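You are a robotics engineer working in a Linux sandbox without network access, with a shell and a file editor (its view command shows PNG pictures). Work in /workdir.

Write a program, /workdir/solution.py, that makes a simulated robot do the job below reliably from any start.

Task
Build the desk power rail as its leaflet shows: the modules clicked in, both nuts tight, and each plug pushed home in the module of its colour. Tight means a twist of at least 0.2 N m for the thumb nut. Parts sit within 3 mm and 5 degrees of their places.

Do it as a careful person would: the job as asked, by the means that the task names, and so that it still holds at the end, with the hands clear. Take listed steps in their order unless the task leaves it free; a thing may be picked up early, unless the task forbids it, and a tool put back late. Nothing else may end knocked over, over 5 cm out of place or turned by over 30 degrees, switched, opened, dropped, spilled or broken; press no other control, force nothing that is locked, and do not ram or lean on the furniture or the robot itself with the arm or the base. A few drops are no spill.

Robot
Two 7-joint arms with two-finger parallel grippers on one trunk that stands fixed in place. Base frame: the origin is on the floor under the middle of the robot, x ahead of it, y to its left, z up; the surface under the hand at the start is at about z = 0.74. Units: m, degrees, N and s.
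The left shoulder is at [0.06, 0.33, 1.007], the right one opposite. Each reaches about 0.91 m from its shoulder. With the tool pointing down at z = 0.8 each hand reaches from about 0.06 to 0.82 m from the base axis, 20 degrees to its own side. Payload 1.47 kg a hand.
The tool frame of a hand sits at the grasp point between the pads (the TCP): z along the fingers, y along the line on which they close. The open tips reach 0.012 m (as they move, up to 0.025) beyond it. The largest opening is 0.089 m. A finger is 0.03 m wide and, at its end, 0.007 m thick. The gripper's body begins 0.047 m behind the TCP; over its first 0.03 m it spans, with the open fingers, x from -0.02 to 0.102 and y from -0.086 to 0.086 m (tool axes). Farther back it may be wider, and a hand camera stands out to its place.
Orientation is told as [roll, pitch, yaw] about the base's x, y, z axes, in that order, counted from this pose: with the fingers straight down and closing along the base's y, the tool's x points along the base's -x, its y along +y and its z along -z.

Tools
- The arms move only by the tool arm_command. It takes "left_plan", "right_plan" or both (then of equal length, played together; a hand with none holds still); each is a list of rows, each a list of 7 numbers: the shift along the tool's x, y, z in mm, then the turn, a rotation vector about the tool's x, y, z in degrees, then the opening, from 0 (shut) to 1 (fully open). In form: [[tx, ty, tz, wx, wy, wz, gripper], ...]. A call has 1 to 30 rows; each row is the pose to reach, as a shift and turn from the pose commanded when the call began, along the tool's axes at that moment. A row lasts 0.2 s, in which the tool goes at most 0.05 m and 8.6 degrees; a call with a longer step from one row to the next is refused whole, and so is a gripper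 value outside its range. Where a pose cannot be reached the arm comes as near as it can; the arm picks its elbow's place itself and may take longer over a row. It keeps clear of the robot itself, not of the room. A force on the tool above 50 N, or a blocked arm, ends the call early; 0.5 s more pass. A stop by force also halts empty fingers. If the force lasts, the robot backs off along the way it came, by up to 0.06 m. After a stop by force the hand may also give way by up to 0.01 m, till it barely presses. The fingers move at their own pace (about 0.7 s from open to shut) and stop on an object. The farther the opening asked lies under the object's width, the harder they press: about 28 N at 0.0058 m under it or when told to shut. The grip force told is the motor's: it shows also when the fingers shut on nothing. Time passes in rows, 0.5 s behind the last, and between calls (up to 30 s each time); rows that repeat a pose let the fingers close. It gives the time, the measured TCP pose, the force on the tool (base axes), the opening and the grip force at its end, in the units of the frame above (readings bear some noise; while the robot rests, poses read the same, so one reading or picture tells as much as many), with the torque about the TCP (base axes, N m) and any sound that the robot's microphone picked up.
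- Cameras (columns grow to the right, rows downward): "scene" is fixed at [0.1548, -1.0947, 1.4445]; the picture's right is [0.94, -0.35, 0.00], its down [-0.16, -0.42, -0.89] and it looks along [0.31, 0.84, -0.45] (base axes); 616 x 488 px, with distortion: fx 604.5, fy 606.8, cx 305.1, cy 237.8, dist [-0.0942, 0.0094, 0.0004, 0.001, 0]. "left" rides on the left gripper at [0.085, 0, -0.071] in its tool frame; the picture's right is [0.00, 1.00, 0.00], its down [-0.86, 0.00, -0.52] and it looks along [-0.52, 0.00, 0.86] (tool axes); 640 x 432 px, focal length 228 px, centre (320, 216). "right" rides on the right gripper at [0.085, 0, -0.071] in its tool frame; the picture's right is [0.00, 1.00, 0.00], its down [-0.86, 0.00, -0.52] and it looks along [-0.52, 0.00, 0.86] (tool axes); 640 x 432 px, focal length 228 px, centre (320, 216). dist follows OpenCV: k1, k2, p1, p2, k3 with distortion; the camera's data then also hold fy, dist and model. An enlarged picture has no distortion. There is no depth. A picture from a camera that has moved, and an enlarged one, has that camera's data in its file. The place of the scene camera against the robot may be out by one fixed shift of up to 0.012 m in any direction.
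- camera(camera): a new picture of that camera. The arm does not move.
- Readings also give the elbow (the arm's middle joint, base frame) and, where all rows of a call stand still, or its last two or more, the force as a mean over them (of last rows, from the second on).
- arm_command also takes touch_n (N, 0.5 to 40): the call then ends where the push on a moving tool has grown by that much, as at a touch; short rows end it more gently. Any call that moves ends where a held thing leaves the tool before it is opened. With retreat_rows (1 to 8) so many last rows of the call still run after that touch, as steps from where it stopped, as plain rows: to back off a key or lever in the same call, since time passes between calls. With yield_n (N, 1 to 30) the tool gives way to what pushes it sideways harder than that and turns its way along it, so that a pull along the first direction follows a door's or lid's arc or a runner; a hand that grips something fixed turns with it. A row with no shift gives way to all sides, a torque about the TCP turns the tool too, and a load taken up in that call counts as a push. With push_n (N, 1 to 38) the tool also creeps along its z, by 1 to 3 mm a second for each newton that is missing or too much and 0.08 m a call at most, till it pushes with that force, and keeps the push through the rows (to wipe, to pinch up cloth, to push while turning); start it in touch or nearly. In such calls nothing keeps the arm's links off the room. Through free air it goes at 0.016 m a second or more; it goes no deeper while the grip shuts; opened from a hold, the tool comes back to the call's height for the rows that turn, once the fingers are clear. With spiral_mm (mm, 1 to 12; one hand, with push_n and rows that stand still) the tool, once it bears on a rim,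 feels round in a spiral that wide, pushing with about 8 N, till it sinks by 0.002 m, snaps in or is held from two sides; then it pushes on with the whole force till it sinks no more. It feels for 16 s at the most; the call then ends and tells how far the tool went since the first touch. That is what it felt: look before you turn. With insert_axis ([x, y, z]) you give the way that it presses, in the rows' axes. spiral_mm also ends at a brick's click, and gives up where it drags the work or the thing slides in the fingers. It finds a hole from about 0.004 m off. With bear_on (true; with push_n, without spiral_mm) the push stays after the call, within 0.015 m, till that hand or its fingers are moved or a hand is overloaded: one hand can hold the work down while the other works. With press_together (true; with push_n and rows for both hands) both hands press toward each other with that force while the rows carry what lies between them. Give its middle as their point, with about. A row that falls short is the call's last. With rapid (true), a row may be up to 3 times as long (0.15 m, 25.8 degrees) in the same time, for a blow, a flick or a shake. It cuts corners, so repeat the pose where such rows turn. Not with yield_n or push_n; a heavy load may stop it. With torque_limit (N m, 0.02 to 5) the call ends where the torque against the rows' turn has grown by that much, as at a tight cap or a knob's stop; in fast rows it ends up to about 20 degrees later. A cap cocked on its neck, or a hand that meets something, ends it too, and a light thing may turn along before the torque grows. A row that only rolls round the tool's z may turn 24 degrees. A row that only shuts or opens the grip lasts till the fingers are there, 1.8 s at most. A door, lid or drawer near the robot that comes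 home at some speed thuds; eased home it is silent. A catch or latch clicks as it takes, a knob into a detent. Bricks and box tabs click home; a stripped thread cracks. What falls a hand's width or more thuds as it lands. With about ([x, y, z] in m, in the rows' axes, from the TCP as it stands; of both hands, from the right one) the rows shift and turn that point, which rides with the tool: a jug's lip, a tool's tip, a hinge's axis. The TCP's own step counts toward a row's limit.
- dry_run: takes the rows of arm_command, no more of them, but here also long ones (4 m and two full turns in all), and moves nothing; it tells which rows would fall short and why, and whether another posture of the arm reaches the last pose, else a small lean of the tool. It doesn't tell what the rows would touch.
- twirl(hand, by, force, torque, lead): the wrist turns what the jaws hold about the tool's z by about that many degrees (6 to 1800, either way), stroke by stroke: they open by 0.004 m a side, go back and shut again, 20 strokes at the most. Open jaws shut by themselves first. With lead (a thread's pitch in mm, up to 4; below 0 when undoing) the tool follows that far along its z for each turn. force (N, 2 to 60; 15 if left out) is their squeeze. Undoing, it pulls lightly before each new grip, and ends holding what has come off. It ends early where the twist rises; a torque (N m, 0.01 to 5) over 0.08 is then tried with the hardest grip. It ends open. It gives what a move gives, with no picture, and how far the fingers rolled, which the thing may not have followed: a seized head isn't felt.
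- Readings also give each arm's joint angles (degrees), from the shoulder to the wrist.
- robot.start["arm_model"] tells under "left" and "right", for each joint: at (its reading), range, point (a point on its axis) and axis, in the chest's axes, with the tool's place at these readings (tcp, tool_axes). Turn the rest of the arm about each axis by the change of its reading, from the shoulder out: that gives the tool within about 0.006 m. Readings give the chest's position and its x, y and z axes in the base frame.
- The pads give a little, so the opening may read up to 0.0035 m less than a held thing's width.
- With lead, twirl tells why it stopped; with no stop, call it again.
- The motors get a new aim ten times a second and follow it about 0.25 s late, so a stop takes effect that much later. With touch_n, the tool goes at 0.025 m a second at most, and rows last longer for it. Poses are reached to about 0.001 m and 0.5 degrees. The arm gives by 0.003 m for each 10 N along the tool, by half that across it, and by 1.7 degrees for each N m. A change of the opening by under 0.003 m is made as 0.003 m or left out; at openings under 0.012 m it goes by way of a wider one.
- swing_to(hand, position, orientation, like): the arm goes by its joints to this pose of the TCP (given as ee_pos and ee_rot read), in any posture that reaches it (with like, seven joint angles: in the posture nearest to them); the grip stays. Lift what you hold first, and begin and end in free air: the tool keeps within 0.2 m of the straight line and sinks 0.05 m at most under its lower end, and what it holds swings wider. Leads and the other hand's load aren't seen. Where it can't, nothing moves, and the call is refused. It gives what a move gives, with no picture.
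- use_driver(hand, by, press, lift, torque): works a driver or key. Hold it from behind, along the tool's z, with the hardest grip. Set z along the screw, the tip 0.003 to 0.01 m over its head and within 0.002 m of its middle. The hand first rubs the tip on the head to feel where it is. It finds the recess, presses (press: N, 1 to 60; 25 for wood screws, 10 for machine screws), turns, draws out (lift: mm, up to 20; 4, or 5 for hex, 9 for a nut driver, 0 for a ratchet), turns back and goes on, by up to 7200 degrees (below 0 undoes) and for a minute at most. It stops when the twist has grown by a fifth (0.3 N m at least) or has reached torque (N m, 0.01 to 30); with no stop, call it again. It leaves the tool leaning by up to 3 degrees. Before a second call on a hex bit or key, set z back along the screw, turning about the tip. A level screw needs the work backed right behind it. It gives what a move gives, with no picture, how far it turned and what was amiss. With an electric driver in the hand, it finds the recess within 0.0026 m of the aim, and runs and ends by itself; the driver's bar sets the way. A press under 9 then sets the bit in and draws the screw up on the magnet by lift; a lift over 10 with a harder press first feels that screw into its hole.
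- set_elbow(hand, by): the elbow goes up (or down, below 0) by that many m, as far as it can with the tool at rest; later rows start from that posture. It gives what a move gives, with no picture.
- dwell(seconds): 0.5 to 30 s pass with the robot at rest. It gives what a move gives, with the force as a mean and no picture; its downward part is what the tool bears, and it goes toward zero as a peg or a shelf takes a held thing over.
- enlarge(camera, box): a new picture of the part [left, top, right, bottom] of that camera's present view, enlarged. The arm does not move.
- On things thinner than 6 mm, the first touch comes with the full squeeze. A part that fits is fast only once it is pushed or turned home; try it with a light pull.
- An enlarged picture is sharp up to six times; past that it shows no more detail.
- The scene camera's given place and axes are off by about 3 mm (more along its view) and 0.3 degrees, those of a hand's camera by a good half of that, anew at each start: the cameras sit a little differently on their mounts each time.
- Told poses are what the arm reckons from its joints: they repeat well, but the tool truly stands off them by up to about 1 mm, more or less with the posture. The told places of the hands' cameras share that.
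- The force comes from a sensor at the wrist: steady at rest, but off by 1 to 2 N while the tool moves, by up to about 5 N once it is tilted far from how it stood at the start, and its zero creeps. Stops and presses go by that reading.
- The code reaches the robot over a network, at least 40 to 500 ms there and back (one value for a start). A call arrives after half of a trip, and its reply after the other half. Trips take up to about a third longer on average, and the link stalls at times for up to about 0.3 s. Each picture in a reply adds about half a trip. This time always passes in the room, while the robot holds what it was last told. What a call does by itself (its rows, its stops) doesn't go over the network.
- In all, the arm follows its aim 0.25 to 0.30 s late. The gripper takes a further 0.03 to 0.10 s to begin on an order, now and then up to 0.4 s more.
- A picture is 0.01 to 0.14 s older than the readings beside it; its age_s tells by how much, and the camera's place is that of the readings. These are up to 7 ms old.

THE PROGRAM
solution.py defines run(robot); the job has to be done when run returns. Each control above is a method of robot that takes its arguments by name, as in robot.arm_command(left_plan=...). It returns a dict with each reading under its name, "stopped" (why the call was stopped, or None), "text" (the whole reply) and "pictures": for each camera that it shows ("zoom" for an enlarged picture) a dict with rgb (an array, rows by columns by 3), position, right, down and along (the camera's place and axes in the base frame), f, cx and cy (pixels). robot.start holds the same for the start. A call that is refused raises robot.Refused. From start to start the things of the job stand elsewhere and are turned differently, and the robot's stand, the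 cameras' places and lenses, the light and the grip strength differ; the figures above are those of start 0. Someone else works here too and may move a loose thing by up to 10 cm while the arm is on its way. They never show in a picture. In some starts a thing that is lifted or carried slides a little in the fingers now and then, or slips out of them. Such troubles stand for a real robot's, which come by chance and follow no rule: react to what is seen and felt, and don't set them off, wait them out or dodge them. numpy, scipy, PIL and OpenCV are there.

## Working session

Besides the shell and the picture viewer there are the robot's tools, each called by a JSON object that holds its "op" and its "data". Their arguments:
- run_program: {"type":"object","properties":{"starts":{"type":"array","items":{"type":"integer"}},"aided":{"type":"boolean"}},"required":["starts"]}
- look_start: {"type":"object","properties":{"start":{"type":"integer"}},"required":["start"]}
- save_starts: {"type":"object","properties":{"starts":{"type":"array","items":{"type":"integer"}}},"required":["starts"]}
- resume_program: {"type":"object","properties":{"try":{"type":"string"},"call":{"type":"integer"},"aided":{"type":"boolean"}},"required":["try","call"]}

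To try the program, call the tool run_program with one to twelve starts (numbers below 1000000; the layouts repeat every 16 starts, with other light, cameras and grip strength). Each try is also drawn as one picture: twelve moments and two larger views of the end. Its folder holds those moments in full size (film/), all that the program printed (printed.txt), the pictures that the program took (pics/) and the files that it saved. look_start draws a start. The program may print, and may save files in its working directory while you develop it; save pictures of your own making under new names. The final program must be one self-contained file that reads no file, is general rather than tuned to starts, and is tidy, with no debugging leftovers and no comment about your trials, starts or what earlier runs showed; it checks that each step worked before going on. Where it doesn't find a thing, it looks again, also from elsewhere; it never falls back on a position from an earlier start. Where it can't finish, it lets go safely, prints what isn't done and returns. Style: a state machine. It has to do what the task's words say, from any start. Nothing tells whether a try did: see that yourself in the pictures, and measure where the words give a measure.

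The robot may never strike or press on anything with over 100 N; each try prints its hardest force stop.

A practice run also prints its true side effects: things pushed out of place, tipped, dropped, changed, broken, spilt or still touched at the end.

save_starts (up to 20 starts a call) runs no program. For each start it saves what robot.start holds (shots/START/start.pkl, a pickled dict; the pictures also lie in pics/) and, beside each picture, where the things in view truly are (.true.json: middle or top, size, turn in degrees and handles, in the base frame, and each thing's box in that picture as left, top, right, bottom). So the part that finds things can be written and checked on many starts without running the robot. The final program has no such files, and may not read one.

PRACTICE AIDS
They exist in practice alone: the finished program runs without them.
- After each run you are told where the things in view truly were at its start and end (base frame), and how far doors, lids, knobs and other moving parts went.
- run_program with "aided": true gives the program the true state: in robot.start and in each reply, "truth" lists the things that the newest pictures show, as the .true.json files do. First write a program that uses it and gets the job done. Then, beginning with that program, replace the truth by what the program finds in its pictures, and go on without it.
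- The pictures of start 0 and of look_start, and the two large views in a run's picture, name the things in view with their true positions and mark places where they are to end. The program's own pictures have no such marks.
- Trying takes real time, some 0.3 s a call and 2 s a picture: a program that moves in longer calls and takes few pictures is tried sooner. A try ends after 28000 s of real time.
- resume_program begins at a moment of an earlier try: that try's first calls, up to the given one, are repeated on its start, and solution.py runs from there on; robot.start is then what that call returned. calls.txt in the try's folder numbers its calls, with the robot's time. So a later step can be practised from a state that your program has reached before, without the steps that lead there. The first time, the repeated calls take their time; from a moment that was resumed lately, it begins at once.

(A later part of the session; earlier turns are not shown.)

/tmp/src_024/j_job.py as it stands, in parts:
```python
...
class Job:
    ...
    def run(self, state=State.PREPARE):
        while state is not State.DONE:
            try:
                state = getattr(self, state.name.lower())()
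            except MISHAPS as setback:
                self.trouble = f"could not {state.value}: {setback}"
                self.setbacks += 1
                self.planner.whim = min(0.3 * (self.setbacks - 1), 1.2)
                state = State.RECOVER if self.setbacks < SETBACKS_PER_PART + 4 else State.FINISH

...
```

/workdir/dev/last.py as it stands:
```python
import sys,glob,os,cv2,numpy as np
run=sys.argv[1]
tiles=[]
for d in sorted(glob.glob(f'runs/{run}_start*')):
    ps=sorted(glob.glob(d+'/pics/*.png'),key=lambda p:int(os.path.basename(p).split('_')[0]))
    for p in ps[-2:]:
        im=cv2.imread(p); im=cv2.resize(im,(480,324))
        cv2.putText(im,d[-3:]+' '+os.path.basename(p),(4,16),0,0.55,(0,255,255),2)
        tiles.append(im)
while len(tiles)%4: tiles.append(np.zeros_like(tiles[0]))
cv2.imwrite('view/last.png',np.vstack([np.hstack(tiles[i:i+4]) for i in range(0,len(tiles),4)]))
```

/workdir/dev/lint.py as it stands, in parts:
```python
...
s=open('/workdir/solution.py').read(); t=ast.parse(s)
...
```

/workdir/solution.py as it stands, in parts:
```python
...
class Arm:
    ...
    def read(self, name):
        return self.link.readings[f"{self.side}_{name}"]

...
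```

```bash
cd /workdir && python3 - <<'E'
p='src/j_job.py'; s=open(p).read()
old='''                self.trouble = f"could not {state.value}: {setback}"
                self.setbacks += 1
'''
new='''                self.trouble = f"could not {state.value}: {setback}"
                print(f"Setback with the {self.part.name if self.part else 'rail'}, {self.trouble}.")
                self.setbacks += 1
'''
assert old in s
open(p,'w').write(s.replace(old,new))
E
python3 dev/build.py final && python3 dev/lint.py && python3 -c "import solution" && sed -n 1,40p solution.py && grep -n -i -E "open\(|pickle|truth|debug|start ?[0-9]|trial|print\(" solution.py; md5sum solution.py; cp solution.py /tmp/solution_026.py
```

```text
unused ['__call__', '__init__', 'choose', 'finish', 'insert', 'locate', 'pick', 'prepare', 'press', 'recover', 'set_down', 'survey', 'tighten', 'verify']
no_screens {'picture'}
lines >120: 0 >130: 0 120
"""Builds the desk power rail as its leaflet shows.

The order is the leaflet's: ten modules, two end blocks, the fascia, two thumb nuts and four plugs.
Things are found by fitting models of their edges to the hand cameras' pictures. The state machine
(`Job`, at the end) takes each part through LOCATE, PLAN, PICK, ALIGN, INSERT and VERIFY; a part that
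lies the wrong way up is first turned over on the table. A step that fails raises `Setback`, upon
which the hand is freed and the robot looks again.

Poses are 4 x 4 matrices in the base frame; units are m, degrees and N unless marked otherwise.
"""

import collections
import contextlib
import enum
import functools
import itertools
import operator

import cv2
import numpy as np
from scipy.optimize import linear_sum_assignment
from scipy.spatial.transform import Rotation

MM = 0.001
X, Y, Z = np.eye(3)
HANDS = ("left", "right")
FINGERS_DOWN = np.diag([-1.0, 1.0, -1.0])
HALF_TURN = np.diag([-1.0, -1.0, 1.0, 1.0])
first = operator.itemgetter(0)


# ---------------------------------------------------------------- geometry

def unit(v):
    v = np.asarray(v, float)
    return v / np.linalg.norm(v, axis=-1, keepdims=True)


def turn(axis, degrees):
    return Rotation.from_rotvec(unit(axis) * degrees, degrees=True).as_matrix()
1832:                print(f"Setback with the {self.part.name if self.part else 'rail'}, {self.trouble}.")
2280:            print(f"The hand could not be parked: {setback}")
2282:        print(f"Not done ({self.trouble}): {', '.join(missing)}." if missing else "The power rail is built.")
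49ba14233a3e5888a924a628287dedab  solution.py
```

{"op": "run_program", "data": {"starts": [221,222,223,224,225,226,227], "aided": false}}

```text
start 221: the program ran to its end; ended at 1976 s after 824 calls; force stops 0; side effects: none; picture: runs/026_start221/film.png
truly, at the start (base frame, m): end block middle [0.712, -0.03, 0.769], turned -153.0 degrees; end block middle [0.732, -0.109, 0.769], turned -8.0 degrees; rail fascia middle [0.625, -0.035, 0.763], turned -90.0 degrees; switch module middle [0.433, 0.272, 0.765], turned 170.0 degrees; white socket module middle [0.735, 0.348, 0.772], turned 76.0 degrees; white socket module middle [0.578, 0.205, 0.772], turned -87.0 degrees; red socket module middle [0.456, 0.145, 0.772], turned -9.0 degrees; blank module middle [0.757, -0.37, 0.769], turned -16.0 degrees; usb module middle [0.738, -0.444, 0.761], turned -86.0 degrees; phone module middle [0.586, -0.408, 0.769], turned -69.0 degrees; network module middle [0.461, -0.315, 0.769], turned 160.0 degrees; audio module middle [0.64, -0.32, 0.769], turned 125.0 degrees; video module middle [0.51, -0.447, 0.751], turned 93.0 degrees; thumb nut middle [0.662, -0.418, 0.765], turned -66.0 degrees; thumb nut middle [0.757, -0.195, 0.765], turned -11.0 degrees; red charger middle [0.71, 0.265, 0.787], turned -90.0 degrees
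truly, at the end (base frame, m): end block middle [0.529, 0.146, 0.774], turned 90.0 degrees; end block middle [0.53, -0.215, 0.774], turned 90.0 degrees; rail fascia middle [0.529, -0.035, 0.782], turned -90.0 degrees; switch module middle [0.53, 0.103, 0.779], turned -90.0 degrees; white socket module middle [0.53, 0.057, 0.777], turned 90.0 degrees; white socket module middle [0.53, 0.011, 0.777], turned 90.0 degrees; red socket module middle [0.53, -0.035, 0.777], turned -90.0 degrees; blank module middle [0.53, -0.07, 0.777], turned -90.0 degrees; usb module middle [0.53, -0.092, 0.777], turned -90.0 degrees; phone module middle [0.53, -0.116, 0.777], turned -90.0 degrees; network module middle [0.53, -0.139, 0.777], turned -90.0 degrees; audio module middle [0.53, -0.162, 0.777], turned -90.0 degrees; video module middle [0.53, -0.185, 0.777], turned -90.0 degrees; thumb nut middle [0.53, -0.216, 0.795], turned 37.0 degrees; thumb nut middle [0.53, 0.146, 0.795], turned -82.0 degrees; red charger middle [0.53, -0.035, 0.8], turned -90.0 degrees
The power rail is built.

start 222: the program ran to its end; ended at 2274 s after 872 calls; force stops 0; side effects: none; picture: runs/026_start222/film.png
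truly, at the start (base frame, m): end block middle [0.693, -0.139, 0.769], turned 151.0 degrees; end block middle [0.698, -0.039, 0.769], turned -46.0 degrees; rail fascia middle [0.625, 0.015, 0.763], turned -90.0 degrees; switch module middle [0.389, 0.307, 0.756], turned 79.0 degrees; white socket module middle [0.469, 0.376, 0.772], turned -55.0 degrees; white socket module middle [0.622, 0.351, 0.772], turned 59.0 degrees; red socket module middle [0.441, 0.177, 0.766], turned -29.0 degrees; blank module middle [0.596, -0.373, 0.769], turned -89.0 degrees; usb module middle [0.62, -0.296, 0.769], turned 132.0 degrees; phone module middle [0.758, -0.312, 0.769], turned -15.0 degrees; network module middle [0.671, -0.321, 0.769], turned -180.0 degrees; audio module middle [0.712, -0.407, 0.754], turned -51.0 degrees; video module middle [0.464, -0.405, 0.754], turned -79.0 degrees; thumb nut middle [0.684, -0.244, 0.765], turned 54.0 degrees; thumb nut middle [0.563, -0.277, 0.765], turned 149.0 degrees; red charger middle [0.71, 0.315, 0.787], turned -90.0 degrees
truly, at the end (base frame, m): end block middle [0.53, -0.166, 0.774], turned -90.0 degrees; rail fascia middle [0.53, 0.014, 0.782], turned -90.0 degrees; switch module middle [0.529, 0.153, 0.779], turned 90.0 degrees; white socket module middle [0.529, 0.106, 0.777], turned 90.0 degrees; white socket module middle [0.529, 0.06, 0.777], turned -90.0 degrees; red socket module middle [0.529, 0.014, 0.777], turned -90.0 degrees; blank module middle [0.529, -0.02, 0.777], turned -90.0 degrees; usb module middle [0.529, -0.043, 0.777], turned -90.0 degrees; phone module middle [0.529, -0.066, 0.777], turned -90.0 degrees; network module middle [0.529, -0.089, 0.777], turned -90.0 degrees; audio module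 middle [0.529, -0.112, 0.777], turned -90.0 degrees; video module middle [0.529, -0.135, 0.777], turned -90.0 degrees; thumb nut middle [0.529, 0.196, 0.795], turned -18.0 degrees; thumb nut middle [0.529, -0.166, 0.795], turned -103.0 degrees; red charger middle [0.529, 0.014, 0.8], turned -90.0 degrees; orange usb stick middle [0.53, -0.043, 0.8], turned -90.0 degrees
The power rail is built.

start 223: the program ran to its end; ended at 2244 s after 892 calls; force stops 0; side effects: none; picture: runs/026_start223/film.png
truly, at the start (base frame, m): end block middle [0.741, -0.015, 0.769], turned -158.0 degrees; end block middle [0.746, 0.053, 0.769], turned 53.0 degrees; rail fascia middle [0.625, 0.065, 0.763], turned -90.0 degrees; switch module middle [0.613, 0.492, 0.764], turned -89.0 degrees; white socket module middle [0.474, 0.431, 0.772], turned 161.0 degrees; white socket module middle [0.515, 0.347, 0.772], turned -92.0 degrees; red socket module middle [0.691, 0.141, 0.772], turned 98.0 degrees; blank module middle [0.428, -0.242, 0.751], turned -33.0 degrees; usb module middle [0.6, -0.245, 0.772], turned -90.0 degrees; phone module middle [0.765, -0.307, 0.769], turned -73.0 degrees; network module middle [0.53, -0.22, 0.769], turned 143.0 degrees; audio module middle [0.657, -0.225, 0.769], turned 18.0 degrees; video module middle [0.51, -0.3, 0.772], turned -90.0 degrees; thumb nut middle [0.585, -0.302, 0.765], turned -130.0 degrees; thumb nut middle [0.667, -0.304, 0.765], turned -51.0 degrees; red charger middle [0.71, 0.365, 0.787], turned -90.0 degrees
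truly, at the end (base frame, m): end block middle [0.531, -0.117, 0.774], turned -90.0 degrees; end block middle [0.529, 0.246, 0.774], turned 90.0 degrees; rail fascia middle [0.53, 0.065, 0.782], turned -90.0 degrees; switch module middle [0.53, 0.202, 0.779], turned 90.0 degrees; white socket module middle [0.53, 0.156, 0.777], turned 90.0 degrees; white socket module middle [0.53, 0.11, 0.777], turned 90.0 degrees; red socket module middle [0.53, 0.064, 0.777], turned -90.0 degrees; blank module middle [0.53, 0.03, 0.777], turned -90.0 degrees; usb module middle [0.53, 0.007, 0.777], turned -90.0 degrees; phone module middle [0.53, -0.016, 0.777], turned -90.0 degrees; network module middle [0.53, -0.039, 0.777], turned -90.0 degrees; audio module middle [0.53, -0.062, 0.777], turned -90.0 degrees; video module middle [0.531, -0.085, 0.777], turned -90.0 degrees; thumb nut middle [0.53, 0.246, 0.795], turned -31.0 degrees; thumb nut middle [0.531, -0.116, 0.795], turned 55.0 degrees; red charger middle [0.531, 0.064, 0.8], turned -90.0 degrees
Setback with the red socket module, could not take the part: the red socket module has moved.
Setback with the red socket module, could not look closely at the part: the red socket module is not where it was seen.
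Setback with the second end block, could not line the part up over its seat: the part slipped from the fingers.
Setback with the first thumb nut, could not set the part on the table for a better grasp: the part slipped from the fingers.
The power rail is built.

start 224: the program ran to its end; ended at 2080 s after 848 calls; force stops 0; side effects: none; picture: runs/026_start224/film.png
truly, at the start (base frame, m): end block middle [0.526, -0.182, 0.769], turned 132.0 degrees; end block middle [0.743, -0.161, 0.769], turned 17.0 degrees; rail fascia middle [0.625, 0.065, 0.763], turned -90.0 degrees; switch module middle [0.688, 0.444, 0.774], turned 78.0 degrees; white socket module middle [0.605, 0.445, 0.772], turned 3.0 degrees; white socket module middle [0.705, 0.105, 0.772], turned -58.0 degrees; red socket module middle [0.462, 0.286, 0.772], turned -161.0 degrees; blank module middle [0.693, -0.338, 0.763], turned -90.0 degrees; usb module middle [0.43, -0.219, 0.759], turned -172.0 degrees; phone module middle [0.596, -0.378, 0.751], turned -3.0 degrees; network module middle [0.746, -0.322, 0.769], turned -105.0 degrees; audio module middle [0.593, -0.247, 0.769], turned 88.0 degrees; video module middle [0.522, -0.285, 0.769], turned 66.0 degrees; thumb nut middle [0.681, -0.211, 0.765], turned 28.0 degrees; thumb nut middle [0.755, -0.257, 0.765], turned 51.0 degrees; red charger middle [0.71, 0.365, 0.787], turned -90.0 degrees
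truly, at the end (base frame, m): end block middle [0.531, -0.116, 0.774], turned -90.0 degrees; end block middle [0.53, 0.245, 0.774], turned 90.0 degrees; rail fascia middle [0.53, 0.064, 0.782], turned -90.0 degrees; switch module middle [0.529, 0.202, 0.779], turned -90.0 degrees; white socket module middle [0.529, 0.156, 0.777], turned 90.0 degrees; white socket module middle [0.53, 0.11, 0.777], turned 90.0 degrees; red socket module middle [0.53, 0.064, 0.777], turned -90.0 degrees; blank module middle [0.53, 0.03, 0.777], turned 90.0 degrees; usb module middle [0.53, 0.007, 0.777], turned -90.0 degrees; phone module middle [0.53, -0.016, 0.777], turned -90.0 degrees; network module middle [0.53, -0.039, 0.777], turned -90.0 degrees; audio module middle [0.53, -0.062, 0.777], turned -90.0 degrees; video module middle [0.53, -0.085, 0.777], turned -90.0 degrees; thumb nut middle [0.529, 0.246, 0.795], turned -68.0 degrees; thumb nut middle [0.53, -0.116, 0.795], turned -24.0 degrees; red charger middle [0.529, 0.064, 0.8], turned -90.0 degrees
Setback with the first thumb nut, could not take the part: the first thumb nut has moved.
Setback with the first thumb nut, could not look closely at the part: the first thumb nut is not where it was seen.
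The power rail is built.

start 225: the program ran to its end; ended at 1918 s after 769 calls; force stops 0; side effects: none; picture: runs/026_start225/film.png
truly, at the start (base frame, m): end block middle [0.75, -0.197, 0.769], turned -22.0 degrees; end block middle [0.731, -0.086, 0.769], turned 47.0 degrees; rail fascia middle [0.625, -0.085, 0.763], turned -90.0 degrees; switch module middle [0.597, 0.241, 0.774], turned 164.0 degrees; white socket module middle [0.671, 0.301, 0.772], turned 81.0 degrees; white socket module middle [0.458, 0.118, 0.772], turned 167.0 degrees; red socket module middle [0.696, -0.011, 0.772], turned -45.0 degrees; blank module middle [0.458, -0.411, 0.769], turned 171.0 degrees; usb module middle [0.747, -0.513, 0.754], turned -113.0 degrees; phone module middle [0.417, -0.358, 0.754], turned -150.0 degrees; network module middle [0.51, -0.34, 0.772], turned -90.0 degrees; audio module middle [0.509, -0.452, 0.769], turned 179.0 degrees; video module middle [0.733, -0.345, 0.769], turned -57.0 degrees; thumb nut middle [0.65, -0.389, 0.765], turned -40.0 degrees; thumb nut middle [0.664, -0.468, 0.765], turned 21.0 degrees; red charger middle [0.71, 0.215, 0.787], turned -90.0 degrees
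truly, at the end (base frame, m): end block middle [0.53, 0.096, 0.774], turned -90.0 degrees; rail fascia middle [0.53, -0.085, 0.782], turned -90.0 degrees; switch module middle [0.53, 0.053, 0.779], turned -90.0 degrees; white socket module middle [0.53, 0.006, 0.777], turned -90.0 degrees; white socket module middle [0.53, -0.04, 0.777], turned -90.0 degrees; red socket module middle [0.53, -0.086, 0.777], turned -90.0 degrees; blank module middle [0.53, -0.12, 0.777], turned -90.0 degrees; usb module middle [0.53, -0.143, 0.777], turned -90.0 degrees; phone module middle [0.53, -0.165, 0.777], turned -90.0 degrees; network module middle [0.529, -0.189, 0.777], turned -90.0 degrees; audio module middle [0.529, -0.212, 0.777], turned -90.0 degrees; video module middle [0.529, -0.235, 0.777], turned -90.0 degrees; thumb nut middle [0.53, 0.096, 0.795], turned 65.0 degrees; thumb nut middle [0.529, -0.266, 0.795], turned 127.0 degrees; red charger middle [0.53, -0.086, 0.8], turned -90.0 degrees; orange usb stick middle [0.53, -0.143, 0.8], turned -90.0 degrees
The power rail is built.

start 226: the program ran to its end; ended at 2174 s after 984 calls; force stops 0; side effects: none; picture: runs/026_start226/film.png
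truly, at the start (base frame, m): end block middle [0.743, 0.013, 0.769], turned -54.0 degrees; end block middle [0.733, -0.198, 0.769], turned -120.0 degrees; rail fascia middle [0.625, 0.015, 0.763], turned -90.0 degrees; switch module middle [0.486, 0.293, 0.774], turned -159.0 degrees; white socket module middle [0.522, 0.401, 0.772], turned 127.0 degrees; white socket module middle [0.606, 0.275, 0.772], turned 104.0 degrees; red socket module middle [0.437, 0.07, 0.764], turned 7.0 degrees; blank module middle [0.46, -0.391, 0.751], turned 77.0 degrees; usb module middle [0.6, -0.372, 0.769], turned -68.0 degrees; phone module middle [0.649, -0.242, 0.769], turned 174.0 degrees; network module middle [0.517, -0.437, 0.751], turned 21.0 degrees; audio module middle [0.681, 0.06, 0.769], turned 172.0 degrees; video module middle [0.554, -0.317, 0.769], turned -114.0 degrees; thumb nut middle [0.415, -0.273, 0.747], turned -44.0 degrees; thumb nut middle [0.735, -0.368, 0.765], turned 76.0 degrees; red charger middle [0.71, 0.315, 0.787], turned -90.0 degrees
truly, at the end (base frame, m): end block middle [0.529, 0.196, 0.774], turned -90.0 degrees; end block middle [0.529, -0.166, 0.774], turned 90.0 degrees; rail fascia middle [0.528, 0.016, 0.782], turned -90.0 degrees; switch module middle [0.529, 0.153, 0.779], turned 90.0 degrees; white socket module middle [0.529, 0.107, 0.777], turned -90.0 degrees; white socket module middle [0.529, 0.061, 0.777], turned -90.0 degrees; red socket module middle [0.529, 0.015, 0.777], turned -90.0 degrees; blank module middle [0.529, -0.02, 0.777], turned -90.0 degrees; usb module middle [0.529, -0.043, 0.777], turned -90.0 degrees; phone module middle [0.529, -0.066, 0.777], turned -90.0 degrees; network module middle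 [0.529, -0.089, 0.777], turned -90.0 degrees; audio module middle [0.529, -0.112, 0.777], turned -90.0 degrees; video module middle [0.529, -0.135, 0.777], turned -90.0 degrees; thumb nut middle [0.529, 0.196, 0.795], turned -111.0 degrees; thumb nut middle [0.529, -0.166, 0.795], turned -167.0 degrees; orange usb stick middle [0.529, -0.043, 0.8], turned -90.0 degrees
Setback with the red socket module, could not take the part: the red socket module has moved.
Setback with the red socket module, could not look closely at the part: the red socket module is not where it was seen.
Setback with the network module, could not line the part up over its seat: the part slipped from the fingers.
Setback with the video stick, could not line the part up over its seat: the part slipped from the fingers.
The power rail is built.

start 227: the program ran to its end; ended at 1898 s after 752 calls; force stops 0; side effects: none; picture: runs/026_start227/film.png
truly, at the start (base frame, m): end block middle [0.751, -0.136, 0.769], turned 144.0 degrees; end block middle [0.737, -0.013, 0.769], turned 70.0 degrees; rail fascia middle [0.625, 0.065, 0.763], turned -90.0 degrees; switch module middle [0.485, 0.408, 0.774], turned 89.0 degrees; white socket module middle [0.68, 0.425, 0.772], turned -104.0 degrees; white socket module middle [0.611, 0.31, 0.772], turned -34.0 degrees; red socket module middle [0.7, 0.133, 0.772], turned -56.0 degrees; blank module middle [0.59, -0.246, 0.769], turned -152.0 degrees; usb module middle [0.659, -0.303, 0.769], turned 31.0 degrees; phone module middle [0.751, -0.339, 0.763], turned -90.0 degrees; network module middle [0.51, -0.19, 0.772], turned -90.0 degrees; audio module middle [0.6, -0.19, 0.772], turned -90.0 degrees; video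 module middle [0.488, -0.315, 0.769], turned -98.0 degrees; thumb nut middle [0.651, -0.205, 0.765], turned 180.0 degrees; thumb nut middle [0.746, -0.228, 0.765], turned 135.0 degrees; red charger middle [0.71, 0.365, 0.787], turned -90.0 degrees
truly, at the end (base frame, m): end block middle [0.529, -0.116, 0.774], turned -90.0 degrees; end block middle [0.529, 0.246, 0.774], turned 90.0 degrees; rail fascia middle [0.53, 0.064, 0.782], turned -90.0 degrees; switch module middle [0.53, 0.202, 0.779], turned -90.0 degrees; white socket module middle [0.53, 0.156, 0.777], turned 90.0 degrees; white socket module middle [0.53, 0.11, 0.777], turned -90.0 degrees; red socket module middle [0.53, 0.064, 0.777], turned -90.0 degrees; blank module middle [0.53, 0.03, 0.777], turned 90.0 degrees; usb module middle [0.53, 0.007, 0.777], turned -90.0 degrees; phone module middle [0.53, -0.016, 0.777], turned -90.0 degrees; network module middle [0.53, -0.039, 0.777], turned -90.0 degrees; audio module middle [0.53, -0.061, 0.777], turned -90.0 degrees; video module middle [0.53, -0.084, 0.777], turned -90.0 degrees; thumb nut middle [0.53, 0.246, 0.795], turned -72.0 degrees; thumb nut middle [0.53, -0.116, 0.795], turned -120.0 degrees; red charger middle [0.53, 0.064, 0.8], turned -90.0 degrees
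The power rail is built.
```

```bash
cd /workdir && md5sum solution.py /tmp/solution_026.py && ls runs | tail -9 && python3 dev/last.py 026
```

```text
49ba14233a3e5888a924a628287dedab  solution.py
49ba14233a3e5888a924a628287dedab  /tmp/solution_026.py
025_start219
025_start220
026_start221
026_start222
026_start223
026_start224
026_start225
026_start226
026_start227
```

View /workdir/view/last.png

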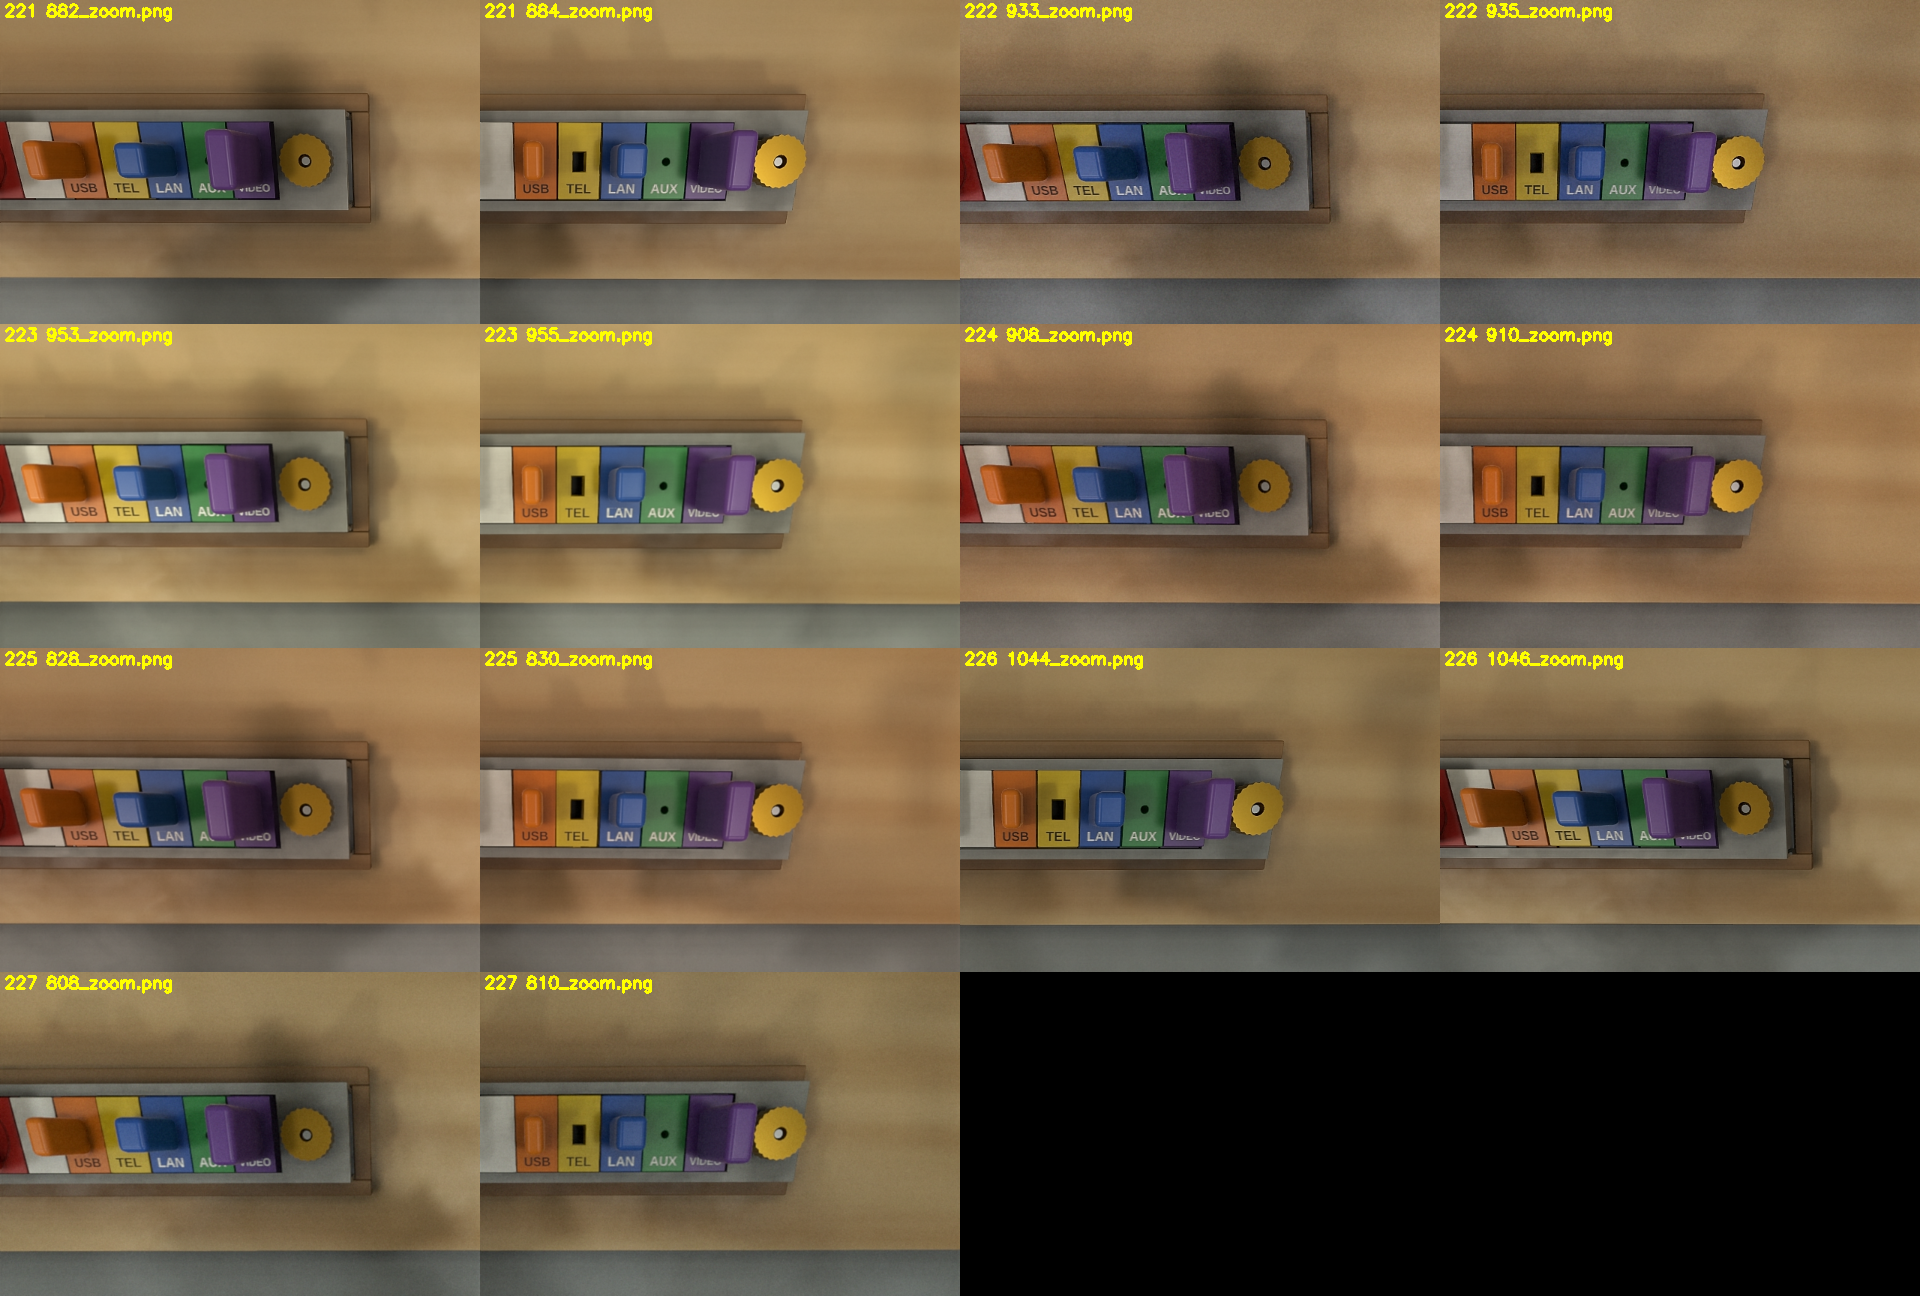

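{"op": "run_program", "data": {"starts": [228,229,230,231,232,233,234], "aided": false}}

```text
start 228: the program ran to its end; ended at 2274 s after 861 calls; force stops 0; side effects: none; picture: runs/027_start228/film.png
truly, at the start (base frame, m): end block middle [0.749, -0.14, 0.769], turned 14.0 degrees; end block middle [0.705, -0.245, 0.769], turned -90.0 degrees; rail fascia middle [0.625, -0.035, 0.763], turned -90.0 degrees; switch module middle [0.628, 0.242, 0.774], turned -118.0 degrees; white socket module middle [0.43, 0.192, 0.762], turned 79.0 degrees; white socket module middle [0.574, 0.354, 0.772], turned -12.0 degrees; red socket module middle [0.7, 0.041, 0.772], turned -72.0 degrees; blank module middle [0.463, -0.34, 0.769], turned 179.0 degrees; usb module middle [0.683, -0.335, 0.769], turned 39.0 degrees; phone module middle [0.736, -0.405, 0.769], turned -36.0 degrees; network module middle [0.6, -0.442, 0.751], turned -97.0 degrees; audio module middle [0.573, -0.356, 0.769], turned -70.0 degrees; video module middle [0.456, -0.399, 0.769], turned 171.0 degrees; thumb nut middle [0.733, -0.348, 0.765], turned 5.0 degrees; thumb nut middle [0.761, -0.23, 0.765], turned -1.0 degrees; red charger middle [0.71, 0.265, 0.787], turned -90.0 degrees
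truly, at the end (base frame, m): end block middle [0.529, -0.217, 0.774], turned -90.0 degrees; rail fascia middle [0.53, -0.035, 0.782], turned -90.0 degrees; switch module middle [0.531, 0.102, 0.779], turned 90.0 degrees; white socket module middle [0.53, 0.01, 0.777], turned -90.0 degrees; white socket module middle [0.53, 0.056, 0.777], turned 90.0 degrees; red socket module middle [0.53, -0.036, 0.777], turned -90.0 degrees; blank module middle [0.53, -0.07, 0.777], turned -90.0 degrees; usb module middle [0.53, -0.093, 0.777], turned -90.0 degrees; phone module middle [0.53, -0.116, 0.777], turned -90.0 degrees; network module middle [0.53, -0.139, 0.777], turned -90.0 degrees; audio module middle [0.529, -0.162, 0.777], turned -90.0 degrees; video module middle [0.529, -0.185, 0.777], turned -90.0 degrees; thumb nut middle [0.529, -0.216, 0.795], turned 125.0 degrees; thumb nut middle [0.531, 0.146, 0.795], turned 116.0 degrees; red charger middle [0.529, -0.035, 0.8], turned -90.0 degrees; orange usb stick middle [0.53, -0.093, 0.8], turned -90.0 degrees
Setback with the second white socket module, could not line the part up over its seat: a pose was out of reach.
Setback with the usb module, could not set the part on the table for a better grasp: the part slipped from the fingers.
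The power rail is built.

start 229: the program ran to its end; ended at 1898 s after 819 calls; force stops 0; side effects: none; picture: runs/027_start229/film.png
truly, at the start (base frame, m): end block middle [0.725, -0.024, 0.769], turned -3.0 degrees; end block middle [0.699, 0.086, 0.769], turned 159.0 degrees; rail fascia middle [0.625, 0.115, 0.763], turned -90.0 degrees; switch module middle [0.491, 0.378, 0.774], turned 31.0 degrees; white socket module middle [0.609, 0.385, 0.772], turned -7.0 degrees; white socket module middle [0.487, 0.535, 0.763], turned -99.0 degrees; red socket module middle [0.695, 0.473, 0.772], turned -137.0 degrees; blank module middle [0.51, -0.195, 0.772], turned -90.0 degrees; usb module middle [0.701, -0.292, 0.761], turned -90.0 degrees; phone module middle [0.584, -0.228, 0.769], turned -146.0 degrees; network module middle [0.432, -0.17, 0.76], turned -177.0 degrees; audio module middle [0.651, -0.147, 0.769], turned -144.0 degrees; video module middle [0.504, -0.156, 0.769], turned 104.0 degrees; thumb nut middle [0.739, -0.167, 0.765], turned 8.0 degrees; thumb nut middle [0.734, -0.215, 0.765], turned 24.0 degrees; red charger middle [0.71, 0.415, 0.787], turned -90.0 degrees
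truly, at the end (base frame, m): end block middle [0.529, -0.067, 0.774], turned 90.0 degrees; end block middle [0.529, 0.296, 0.774], turned 90.0 degrees; rail fascia middle [0.528, 0.114, 0.782], turned -90.0 degrees; switch module middle [0.529, 0.253, 0.779], turned -90.0 degrees; white socket module middle [0.529, 0.16, 0.777], turned 90.0 degrees; white socket module middle [0.529, 0.206, 0.777], turned -90.0 degrees; red socket module middle [0.529, 0.114, 0.777], turned -90.0 degrees; blank module middle [0.529, 0.08, 0.777], turned -90.0 degrees; usb module middle [0.529, 0.057, 0.777], turned -90.0 degrees; phone module middle [0.529, 0.034, 0.777], turned -90.0 degrees; network module middle [0.529, 0.011, 0.777], turned -90.0 degrees; audio module middle [0.529, -0.012, 0.777], turned -90.0 degrees; video module middle [0.529, -0.035, 0.777], turned -90.0 degrees; thumb nut middle [0.529, 0.296, 0.795], turned 117.0 degrees; thumb nut middle [0.529, -0.066, 0.795], turned 127.0 degrees; red charger middle [0.53, 0.114, 0.8], turned -90.0 degrees
The power rail is built.

start 230: the program ran to its end; ended at 1948 s after 833 calls; force stops 1, the hardest at 50 N; side effects: none; picture: runs/027_start230/film.png
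truly, at the start (base frame, m): end block middle [0.743, -0.209, 0.769], turned 166.0 degrees; end block middle [0.707, -0.28, 0.769], turned -11.0 degrees; rail fascia middle [0.61, -0.111, 0.763], turned -87.0 degrees; switch module middle [0.52, 0.227, 0.774], turned 150.0 degrees; white socket module middle [0.684, 0.336, 0.763], turned -82.0 degrees; white socket module middle [0.458, 0.133, 0.772], turned 19.0 degrees; red socket module middle [0.456, -0.044, 0.772], turned -36.0 degrees; blank module middle [0.508, -0.49, 0.762], turned -90.0 degrees; usb module middle [0.392, -0.331, 0.751], turned 170.0 degrees; phone module middle [0.685, -0.467, 0.769], turned -104.0 degrees; network module middle [0.742, -0.469, 0.769], turned -92.0 degrees; audio module middle [0.746, -0.396, 0.769], turned -33.0 degrees; video module middle [0.444, -0.492, 0.751], turned -150.0 degrees; thumb nut middle [0.567, -0.359, 0.765], turned 93.0 degrees; thumb nut middle [0.616, -0.41, 0.765], turned -2.0 degrees; red charger middle [0.71, 0.215, 0.787], turned -90.0 degrees
truly, at the end (base frame, m): end block middle [0.53, 0.096, 0.774], turned 90.0 degrees; end block middle [0.53, -0.266, 0.774], turned 90.0 degrees; rail fascia middle [0.53, -0.084, 0.782], turned -90.0 degrees; switch module middle [0.53, 0.053, 0.779], turned -90.0 degrees; white socket module middle [0.53, 0.007, 0.777], turned 90.0 degrees; white socket module middle [0.53, -0.039, 0.777], turned 90.0 degrees; red socket module middle [0.53, -0.084, 0.777], turned -90.0 degrees; blank module middle [0.53, -0.118, 0.777], turned -90.0 degrees; usb module middle [0.53, -0.142, 0.777], turned -90.0 degrees; phone module middle [0.53, -0.165, 0.777], turned -90.0 degrees; network module middle [0.53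, -0.188, 0.777], turned -90.0 degrees; audio module middle [0.53, -0.211, 0.777], turned -90.0 degrees; video module middle [0.53, -0.234, 0.777], turned -90.0 degrees; thumb nut middle [0.53, 0.097, 0.795], turned -161.0 degrees; thumb nut middle [0.53, -0.265, 0.795], turned 103.0 degrees; red charger middle [0.53, -0.084, 0.8], turned -90.0 degrees
Setback with the network module, could not press the part home with the finger tips: stopped in row 3 (right hand): the force on the tool passed its limit at 50 N (the readings are from after the stop); the commanded pose is now the measured one.
The power rail is built.

start 231: the program ran to its end; ended at 2136 s after 971 calls; force stops 2, the hardest at 50 N; side effects: none; picture: runs/027_start231/film.png
truly, at the start (base frame, m): end block middle [0.696, -0.059, 0.769], turned 53.0 degrees; end block middle [0.709, 0.113, 0.769], turned 142.0 degrees; rail fascia middle [0.625, 0.115, 0.763], turned -90.0 degrees; switch module middle [0.43, 0.293, 0.764], turned 176.0 degrees; white socket module middle [0.716, 0.489, 0.772], turned 20.0 degrees; white socket module middle [0.571, 0.482, 0.772], turned 54.0 degrees; red socket module middle [0.465, 0.37, 0.772], turned 133.0 degrees; blank module middle [0.577, -0.156, 0.769], turned 124.0 degrees; usb module middle [0.6, -0.195, 0.772], turned -90.0 degrees; phone module middle [0.703, -0.251, 0.769], turned 162.0 degrees; network module middle [0.428, -0.239, 0.751], turned 59.0 degrees; audio module middle [0.495, -0.146, 0.769], turned 144.0 degrees; video module middle [0.532, -0.312, 0.754], turned -32.0 degrees; thumb nut middle [0.606, -0.314, 0.747], turned -107.0 degrees; thumb nut middle [0.548, -0.234, 0.765], turned 3.0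 degrees; red charger middle [0.71, 0.415, 0.787], turned -90.0 degrees
truly, at the end (base frame, m): end block middle [0.529, 0.295, 0.774], turned -90.0 degrees; rail fascia middle [0.529, 0.115, 0.782], turned -90.0 degrees; switch module middle [0.529, 0.253, 0.779], turned 90.0 degrees; white socket module middle [0.529, 0.206, 0.777], turned -90.0 degrees; white socket module middle [0.529, 0.161, 0.777], turned 90.0 degrees; red socket module middle [0.529, 0.114, 0.777], turned -90.0 degrees; blank module middle [0.529, 0.08, 0.777], turned -90.0 degrees; usb module middle [0.53, 0.057, 0.777], turned -90.0 degrees; phone module middle [0.53, 0.034, 0.777], turned -90.0 degrees; network module middle [0.53, 0.011, 0.777], turned -90.0 degrees; audio module middle [0.53, -0.012, 0.777], turned -90.0 degrees; video module middle [0.53, -0.035, 0.777], turned -90.0 degrees; thumb nut middle [0.53, -0.066, 0.795], turned -51.0 degrees; thumb nut middle [0.529, 0.296, 0.795], turned 111.0 degrees; red charger middle [0.529, 0.114, 0.801], turned -90.0 degrees; orange usb stick middle [0.529, 0.057, 0.799], turned 90.0 degrees
Setback with the second white socket module, could not take the part: the second white socket module has moved.
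Setback with the second white socket module, could not look closely at the part: the second white socket module is not where it was seen.
Setback with the usb module, could not press the part home with the finger tips: stopped in row 2 (left hand): the force on the tool passed its limit at 50 N (the readings are from after the stop); the commanded pose is now the measured one.
Setback with the second thumb nut, could not set the part on the table for a better grasp: swing_to was refused: it found no way there; nothing moved.
Setback with the second thumb nut, could not set the part on the table for a better grasp: swing_to was refused: it found no way there; nothing moved.
Setback with the second thumb nut, could not set the part on the table for a better grasp: swing_to was refused: it found no way there; nothing moved.
Setback with the second thumb nut, could not set the part on the table for a better grasp: swing_to was refused: it found no way there; nothing moved.
Setback with the second thumb nut, could not set the part on the table for a better grasp: a pose was out of reach.
Setback with the red charger, could not line the part up over its seat: the part slipped from the fingers.
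Setback with the usb stick, could not line the part up over its seat: the part slipped from the fingers.
Setback with the usb stick, could not press the part home with the finger tips: stopped in row 3 (left hand): the force on the tool passed its limit at 50 N (the readings are from after the stop); the commanded pose is now the measured one.
The power rail is built.

start 232: the program ran to its end; ended at 2180 s after 912 calls; force stops 0; side effects: none; picture: runs/027_start232/film.png
truly, at the start (base frame, m): end block middle [0.738, -0.055, 0.769], turned 39.0 degrees; end block middle [0.723, 0.043, 0.769], turned -5.0 degrees; rail fascia middle [0.625, 0.115, 0.763], turned -90.0 degrees; switch module middle [0.6, 0.455, 0.774], turned 54.0 degrees; white socket module middle [0.7, 0.495, 0.772], turned 5.0 degrees; white socket module middle [0.458, 0.305, 0.772], turned 13.0 degrees; red socket module middle [0.466, 0.486, 0.772], turned 71.0 degrees; blank module middle [0.44, -0.167, 0.762], turned 180.0 degrees; usb module middle [0.395, -0.261, 0.751], turned 158.0 degrees; phone module middle [0.757, -0.217, 0.769], turned 15.0 degrees; network module middle [0.515, -0.191, 0.769], turned 162.0 degrees; audio module middle [0.625, -0.195, 0.769], turned -94.0 degrees; video module middle [0.51, -0.25, 0.772], turned -90.0 degrees; thumb nut middle [0.656, -0.258, 0.765], turned 39.0 degrees; thumb nut middle [0.688, -0.188, 0.765], turned 125.0 degrees; red charger middle [0.71, 0.415, 0.787], turned -90.0 degrees
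truly, at the end (base frame, m): end block middle [0.53, -0.067, 0.774], turned 90.0 degrees; end block middle [0.53, 0.295, 0.774], turned -90.0 degrees; rail fascia middle [0.53, 0.114, 0.782], turned -90.0 degrees; switch module middle [0.53, 0.252, 0.779], turned 90.0 degrees; white socket module middle [0.53, 0.206, 0.777], turned -90.0 degrees; white socket module middle [0.53, 0.16, 0.777], turned -90.0 degrees; red socket module middle [0.53, 0.114, 0.777], turned -90.0 degrees; blank module middle [0.53, 0.08, 0.777], turned 90.0 degrees; usb module middle [0.53, 0.056, 0.777], turned -90.0 degrees; phone module middle [0.53, 0.033, 0.777], turned -90.0 degrees; network module middle [0.53, 0.011, 0.777], turned -90.0 degrees; audio module middle [0.53, -0.013, 0.777], turned -90.0 degrees; video module middle [0.53, -0.035, 0.777], turned -90.0 degrees; thumb nut middle [0.53, -0.067, 0.795], turned 141.0 degrees; thumb nut middle [0.53, 0.295, 0.795], turned 60.0 degrees; red charger middle [0.53, 0.114, 0.8], turned -90.0 degrees
Setback with the fascia, could not line the part up over its seat: the part slipped from the fingers.
Setback with the first thumb nut, could not set the part on the table for a better grasp: the part slipped from the fingers.
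Setback with the first thumb nut, could not set the part on the table for a better grasp: the part slipped from the fingers.
The power rail is built.

start 233: the program ran to its end; ended at 1879 s after 780 calls; force stops 0; side effects: none; picture: runs/027_start233/film.png
truly, at the start (base frame, m): end block middle [0.703, -0.028, 0.769], turned -152.0 degrees; end block middle [0.699, -0.176, 0.769], turned -118.0 degrees; rail fascia middle [0.625, -0.035, 0.763], turned -90.0 degrees; switch module middle [0.6, 0.23, 0.774], turned -90.0 degrees; white socket module middle [0.689, 0.331, 0.772], turned 57.0 degrees; white socket module middle [0.431, 0.355, 0.762], turned 79.0 degrees; red socket module middle [0.5, 0.275, 0.772], turned 173.0 degrees; blank module middle [0.596, -0.3, 0.769], turned 92.0 degrees; usb module middle [0.451, -0.435, 0.763], turned -103.0 degrees; phone module middle [0.53, -0.325, 0.769], turned -50.0 degrees; network module middle [0.68, -0.399, 0.769], turned -122.0 degrees; audio module middle [0.428, -0.365, 0.754], turned -178.0 degrees; video module middle [0.655, -0.336, 0.769], turned 30.0 degrees; thumb nut middle [0.755, -0.293, 0.765], turned 114.0 degrees; thumb nut middle [0.737, -0.36, 0.765], turned 81.0 degrees; red charger middle [0.71, 0.265, 0.787], turned -90.0 degrees
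truly, at the end (base frame, m): end block middle [0.53, 0.146, 0.774], turned 90.0 degrees; end block middle [0.529, -0.216, 0.774], turned 90.0 degrees; rail fascia middle [0.53, -0.035, 0.782], turned -90.0 degrees; switch module middle [0.53, 0.103, 0.779], turned 90.0 degrees; white socket module middle [0.53, 0.011, 0.777], turned -90.0 degrees; white socket module middle [0.53, 0.057, 0.777], turned -90.0 degrees; red socket module middle [0.53, -0.035, 0.777], turned -90.0 degrees; blank module middle [0.53, -0.07, 0.777], turned -90.0 degrees; usb module middle [0.53, -0.093, 0.777], turned -90.0 degrees; phone module middle [0.53, -0.115, 0.777], turned -90.0 degrees; network module middle [0.53, -0.139, 0.777], turned -90.0 degrees; audio module middle [0.529, -0.162, 0.777], turned -90.0 degrees; video module middle [0.529, -0.185, 0.777], turned -90.0 degrees; thumb nut middle [0.53, 0.146, 0.795], turned -137.0 degrees; thumb nut middle [0.529, -0.216, 0.795], turned -157.0 degrees; red charger middle [0.53, -0.035, 0.8], turned -90.0 degrees
The power rail is built.

start 234: the program ran to its end; ended at 2156 s after 863 calls; force stops 0; side effects: none; picture: runs/027_start234/film.png
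truly, at the start (base frame, m): end block middle [0.598, -0.226, 0.769], turned -99.0 degrees; end block middle [0.766, -0.07, 0.769], turned 73.0 degrees; rail fascia middle [0.675, 0.015, 0.763], turned -90.0 degrees; switch module middle [0.763, 0.074, 0.774], turned 136.0 degrees; white socket module middle [0.484, 0.322, 0.763], turned 79.0 degrees; white socket module middle [0.747, 0.401, 0.772], turned 50.0 degrees; red socket module middle [0.51, 0.24, 0.772], turned 114.0 degrees; blank module middle [0.656, -0.35, 0.769], turned 126.0 degrees; usb module middle [0.468, -0.357, 0.751], turned -156.0 degrees; phone module middle [0.751, -0.427, 0.751], turned -97.0 degrees; network module middle [0.579, -0.364, 0.769], turned -95.0 degrees; audio module middle [0.512, -0.307, 0.769], turned -165.0 degrees; video module middle [0.585, -0.283, 0.769], turned 106.0 degrees; thumb nut middle [0.666, -0.281, 0.765], turned 51.0 degrees; thumb nut middle [0.808, -0.262, 0.765], turned 38.0 degrees; red charger middle [0.76, 0.315, 0.787], turned -90.0 degrees
truly, at the end (base frame, m): end block middle [0.579, 0.196, 0.774], turned 90.0 degrees; rail fascia middle [0.579, 0.015, 0.782], turned -90.0 degrees; switch module middle [0.579, 0.153, 0.779], turned 90.0 degrees; white socket module middle [0.579, 0.06, 0.777], turned -90.0 degrees; white socket module middle [0.579, 0.106, 0.777], turned -90.0 degrees; red socket module middle [0.58, 0.014, 0.777], turned -90.0 degrees; blank module middle [0.58, -0.02, 0.777], turned 90.0 degrees; usb module middle [0.58, -0.043, 0.777], turned -90.0 degrees; phone module middle [0.58, -0.066, 0.777], turned -90.0 degrees; network module middle [0.58, -0.089, 0.777], turned -90.0 degrees; audio module middle [0.58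, -0.112, 0.777], turned -90.0 degrees; video module middle [0.58, -0.135, 0.777], turned -90.0 degrees; thumb nut middle [0.58, -0.166, 0.795], turned 156.0 degrees; thumb nut middle [0.579, 0.196, 0.795], turned -110.0 degrees; red charger middle [0.579, 0.014, 0.8], turned -90.0 degrees; orange usb stick middle [0.58, -0.043, 0.8], turned -90.0 degrees
Setback with the first thumb nut, could not line the part up over its seat: the part slipped from the fingers.
The power rail is built.
```

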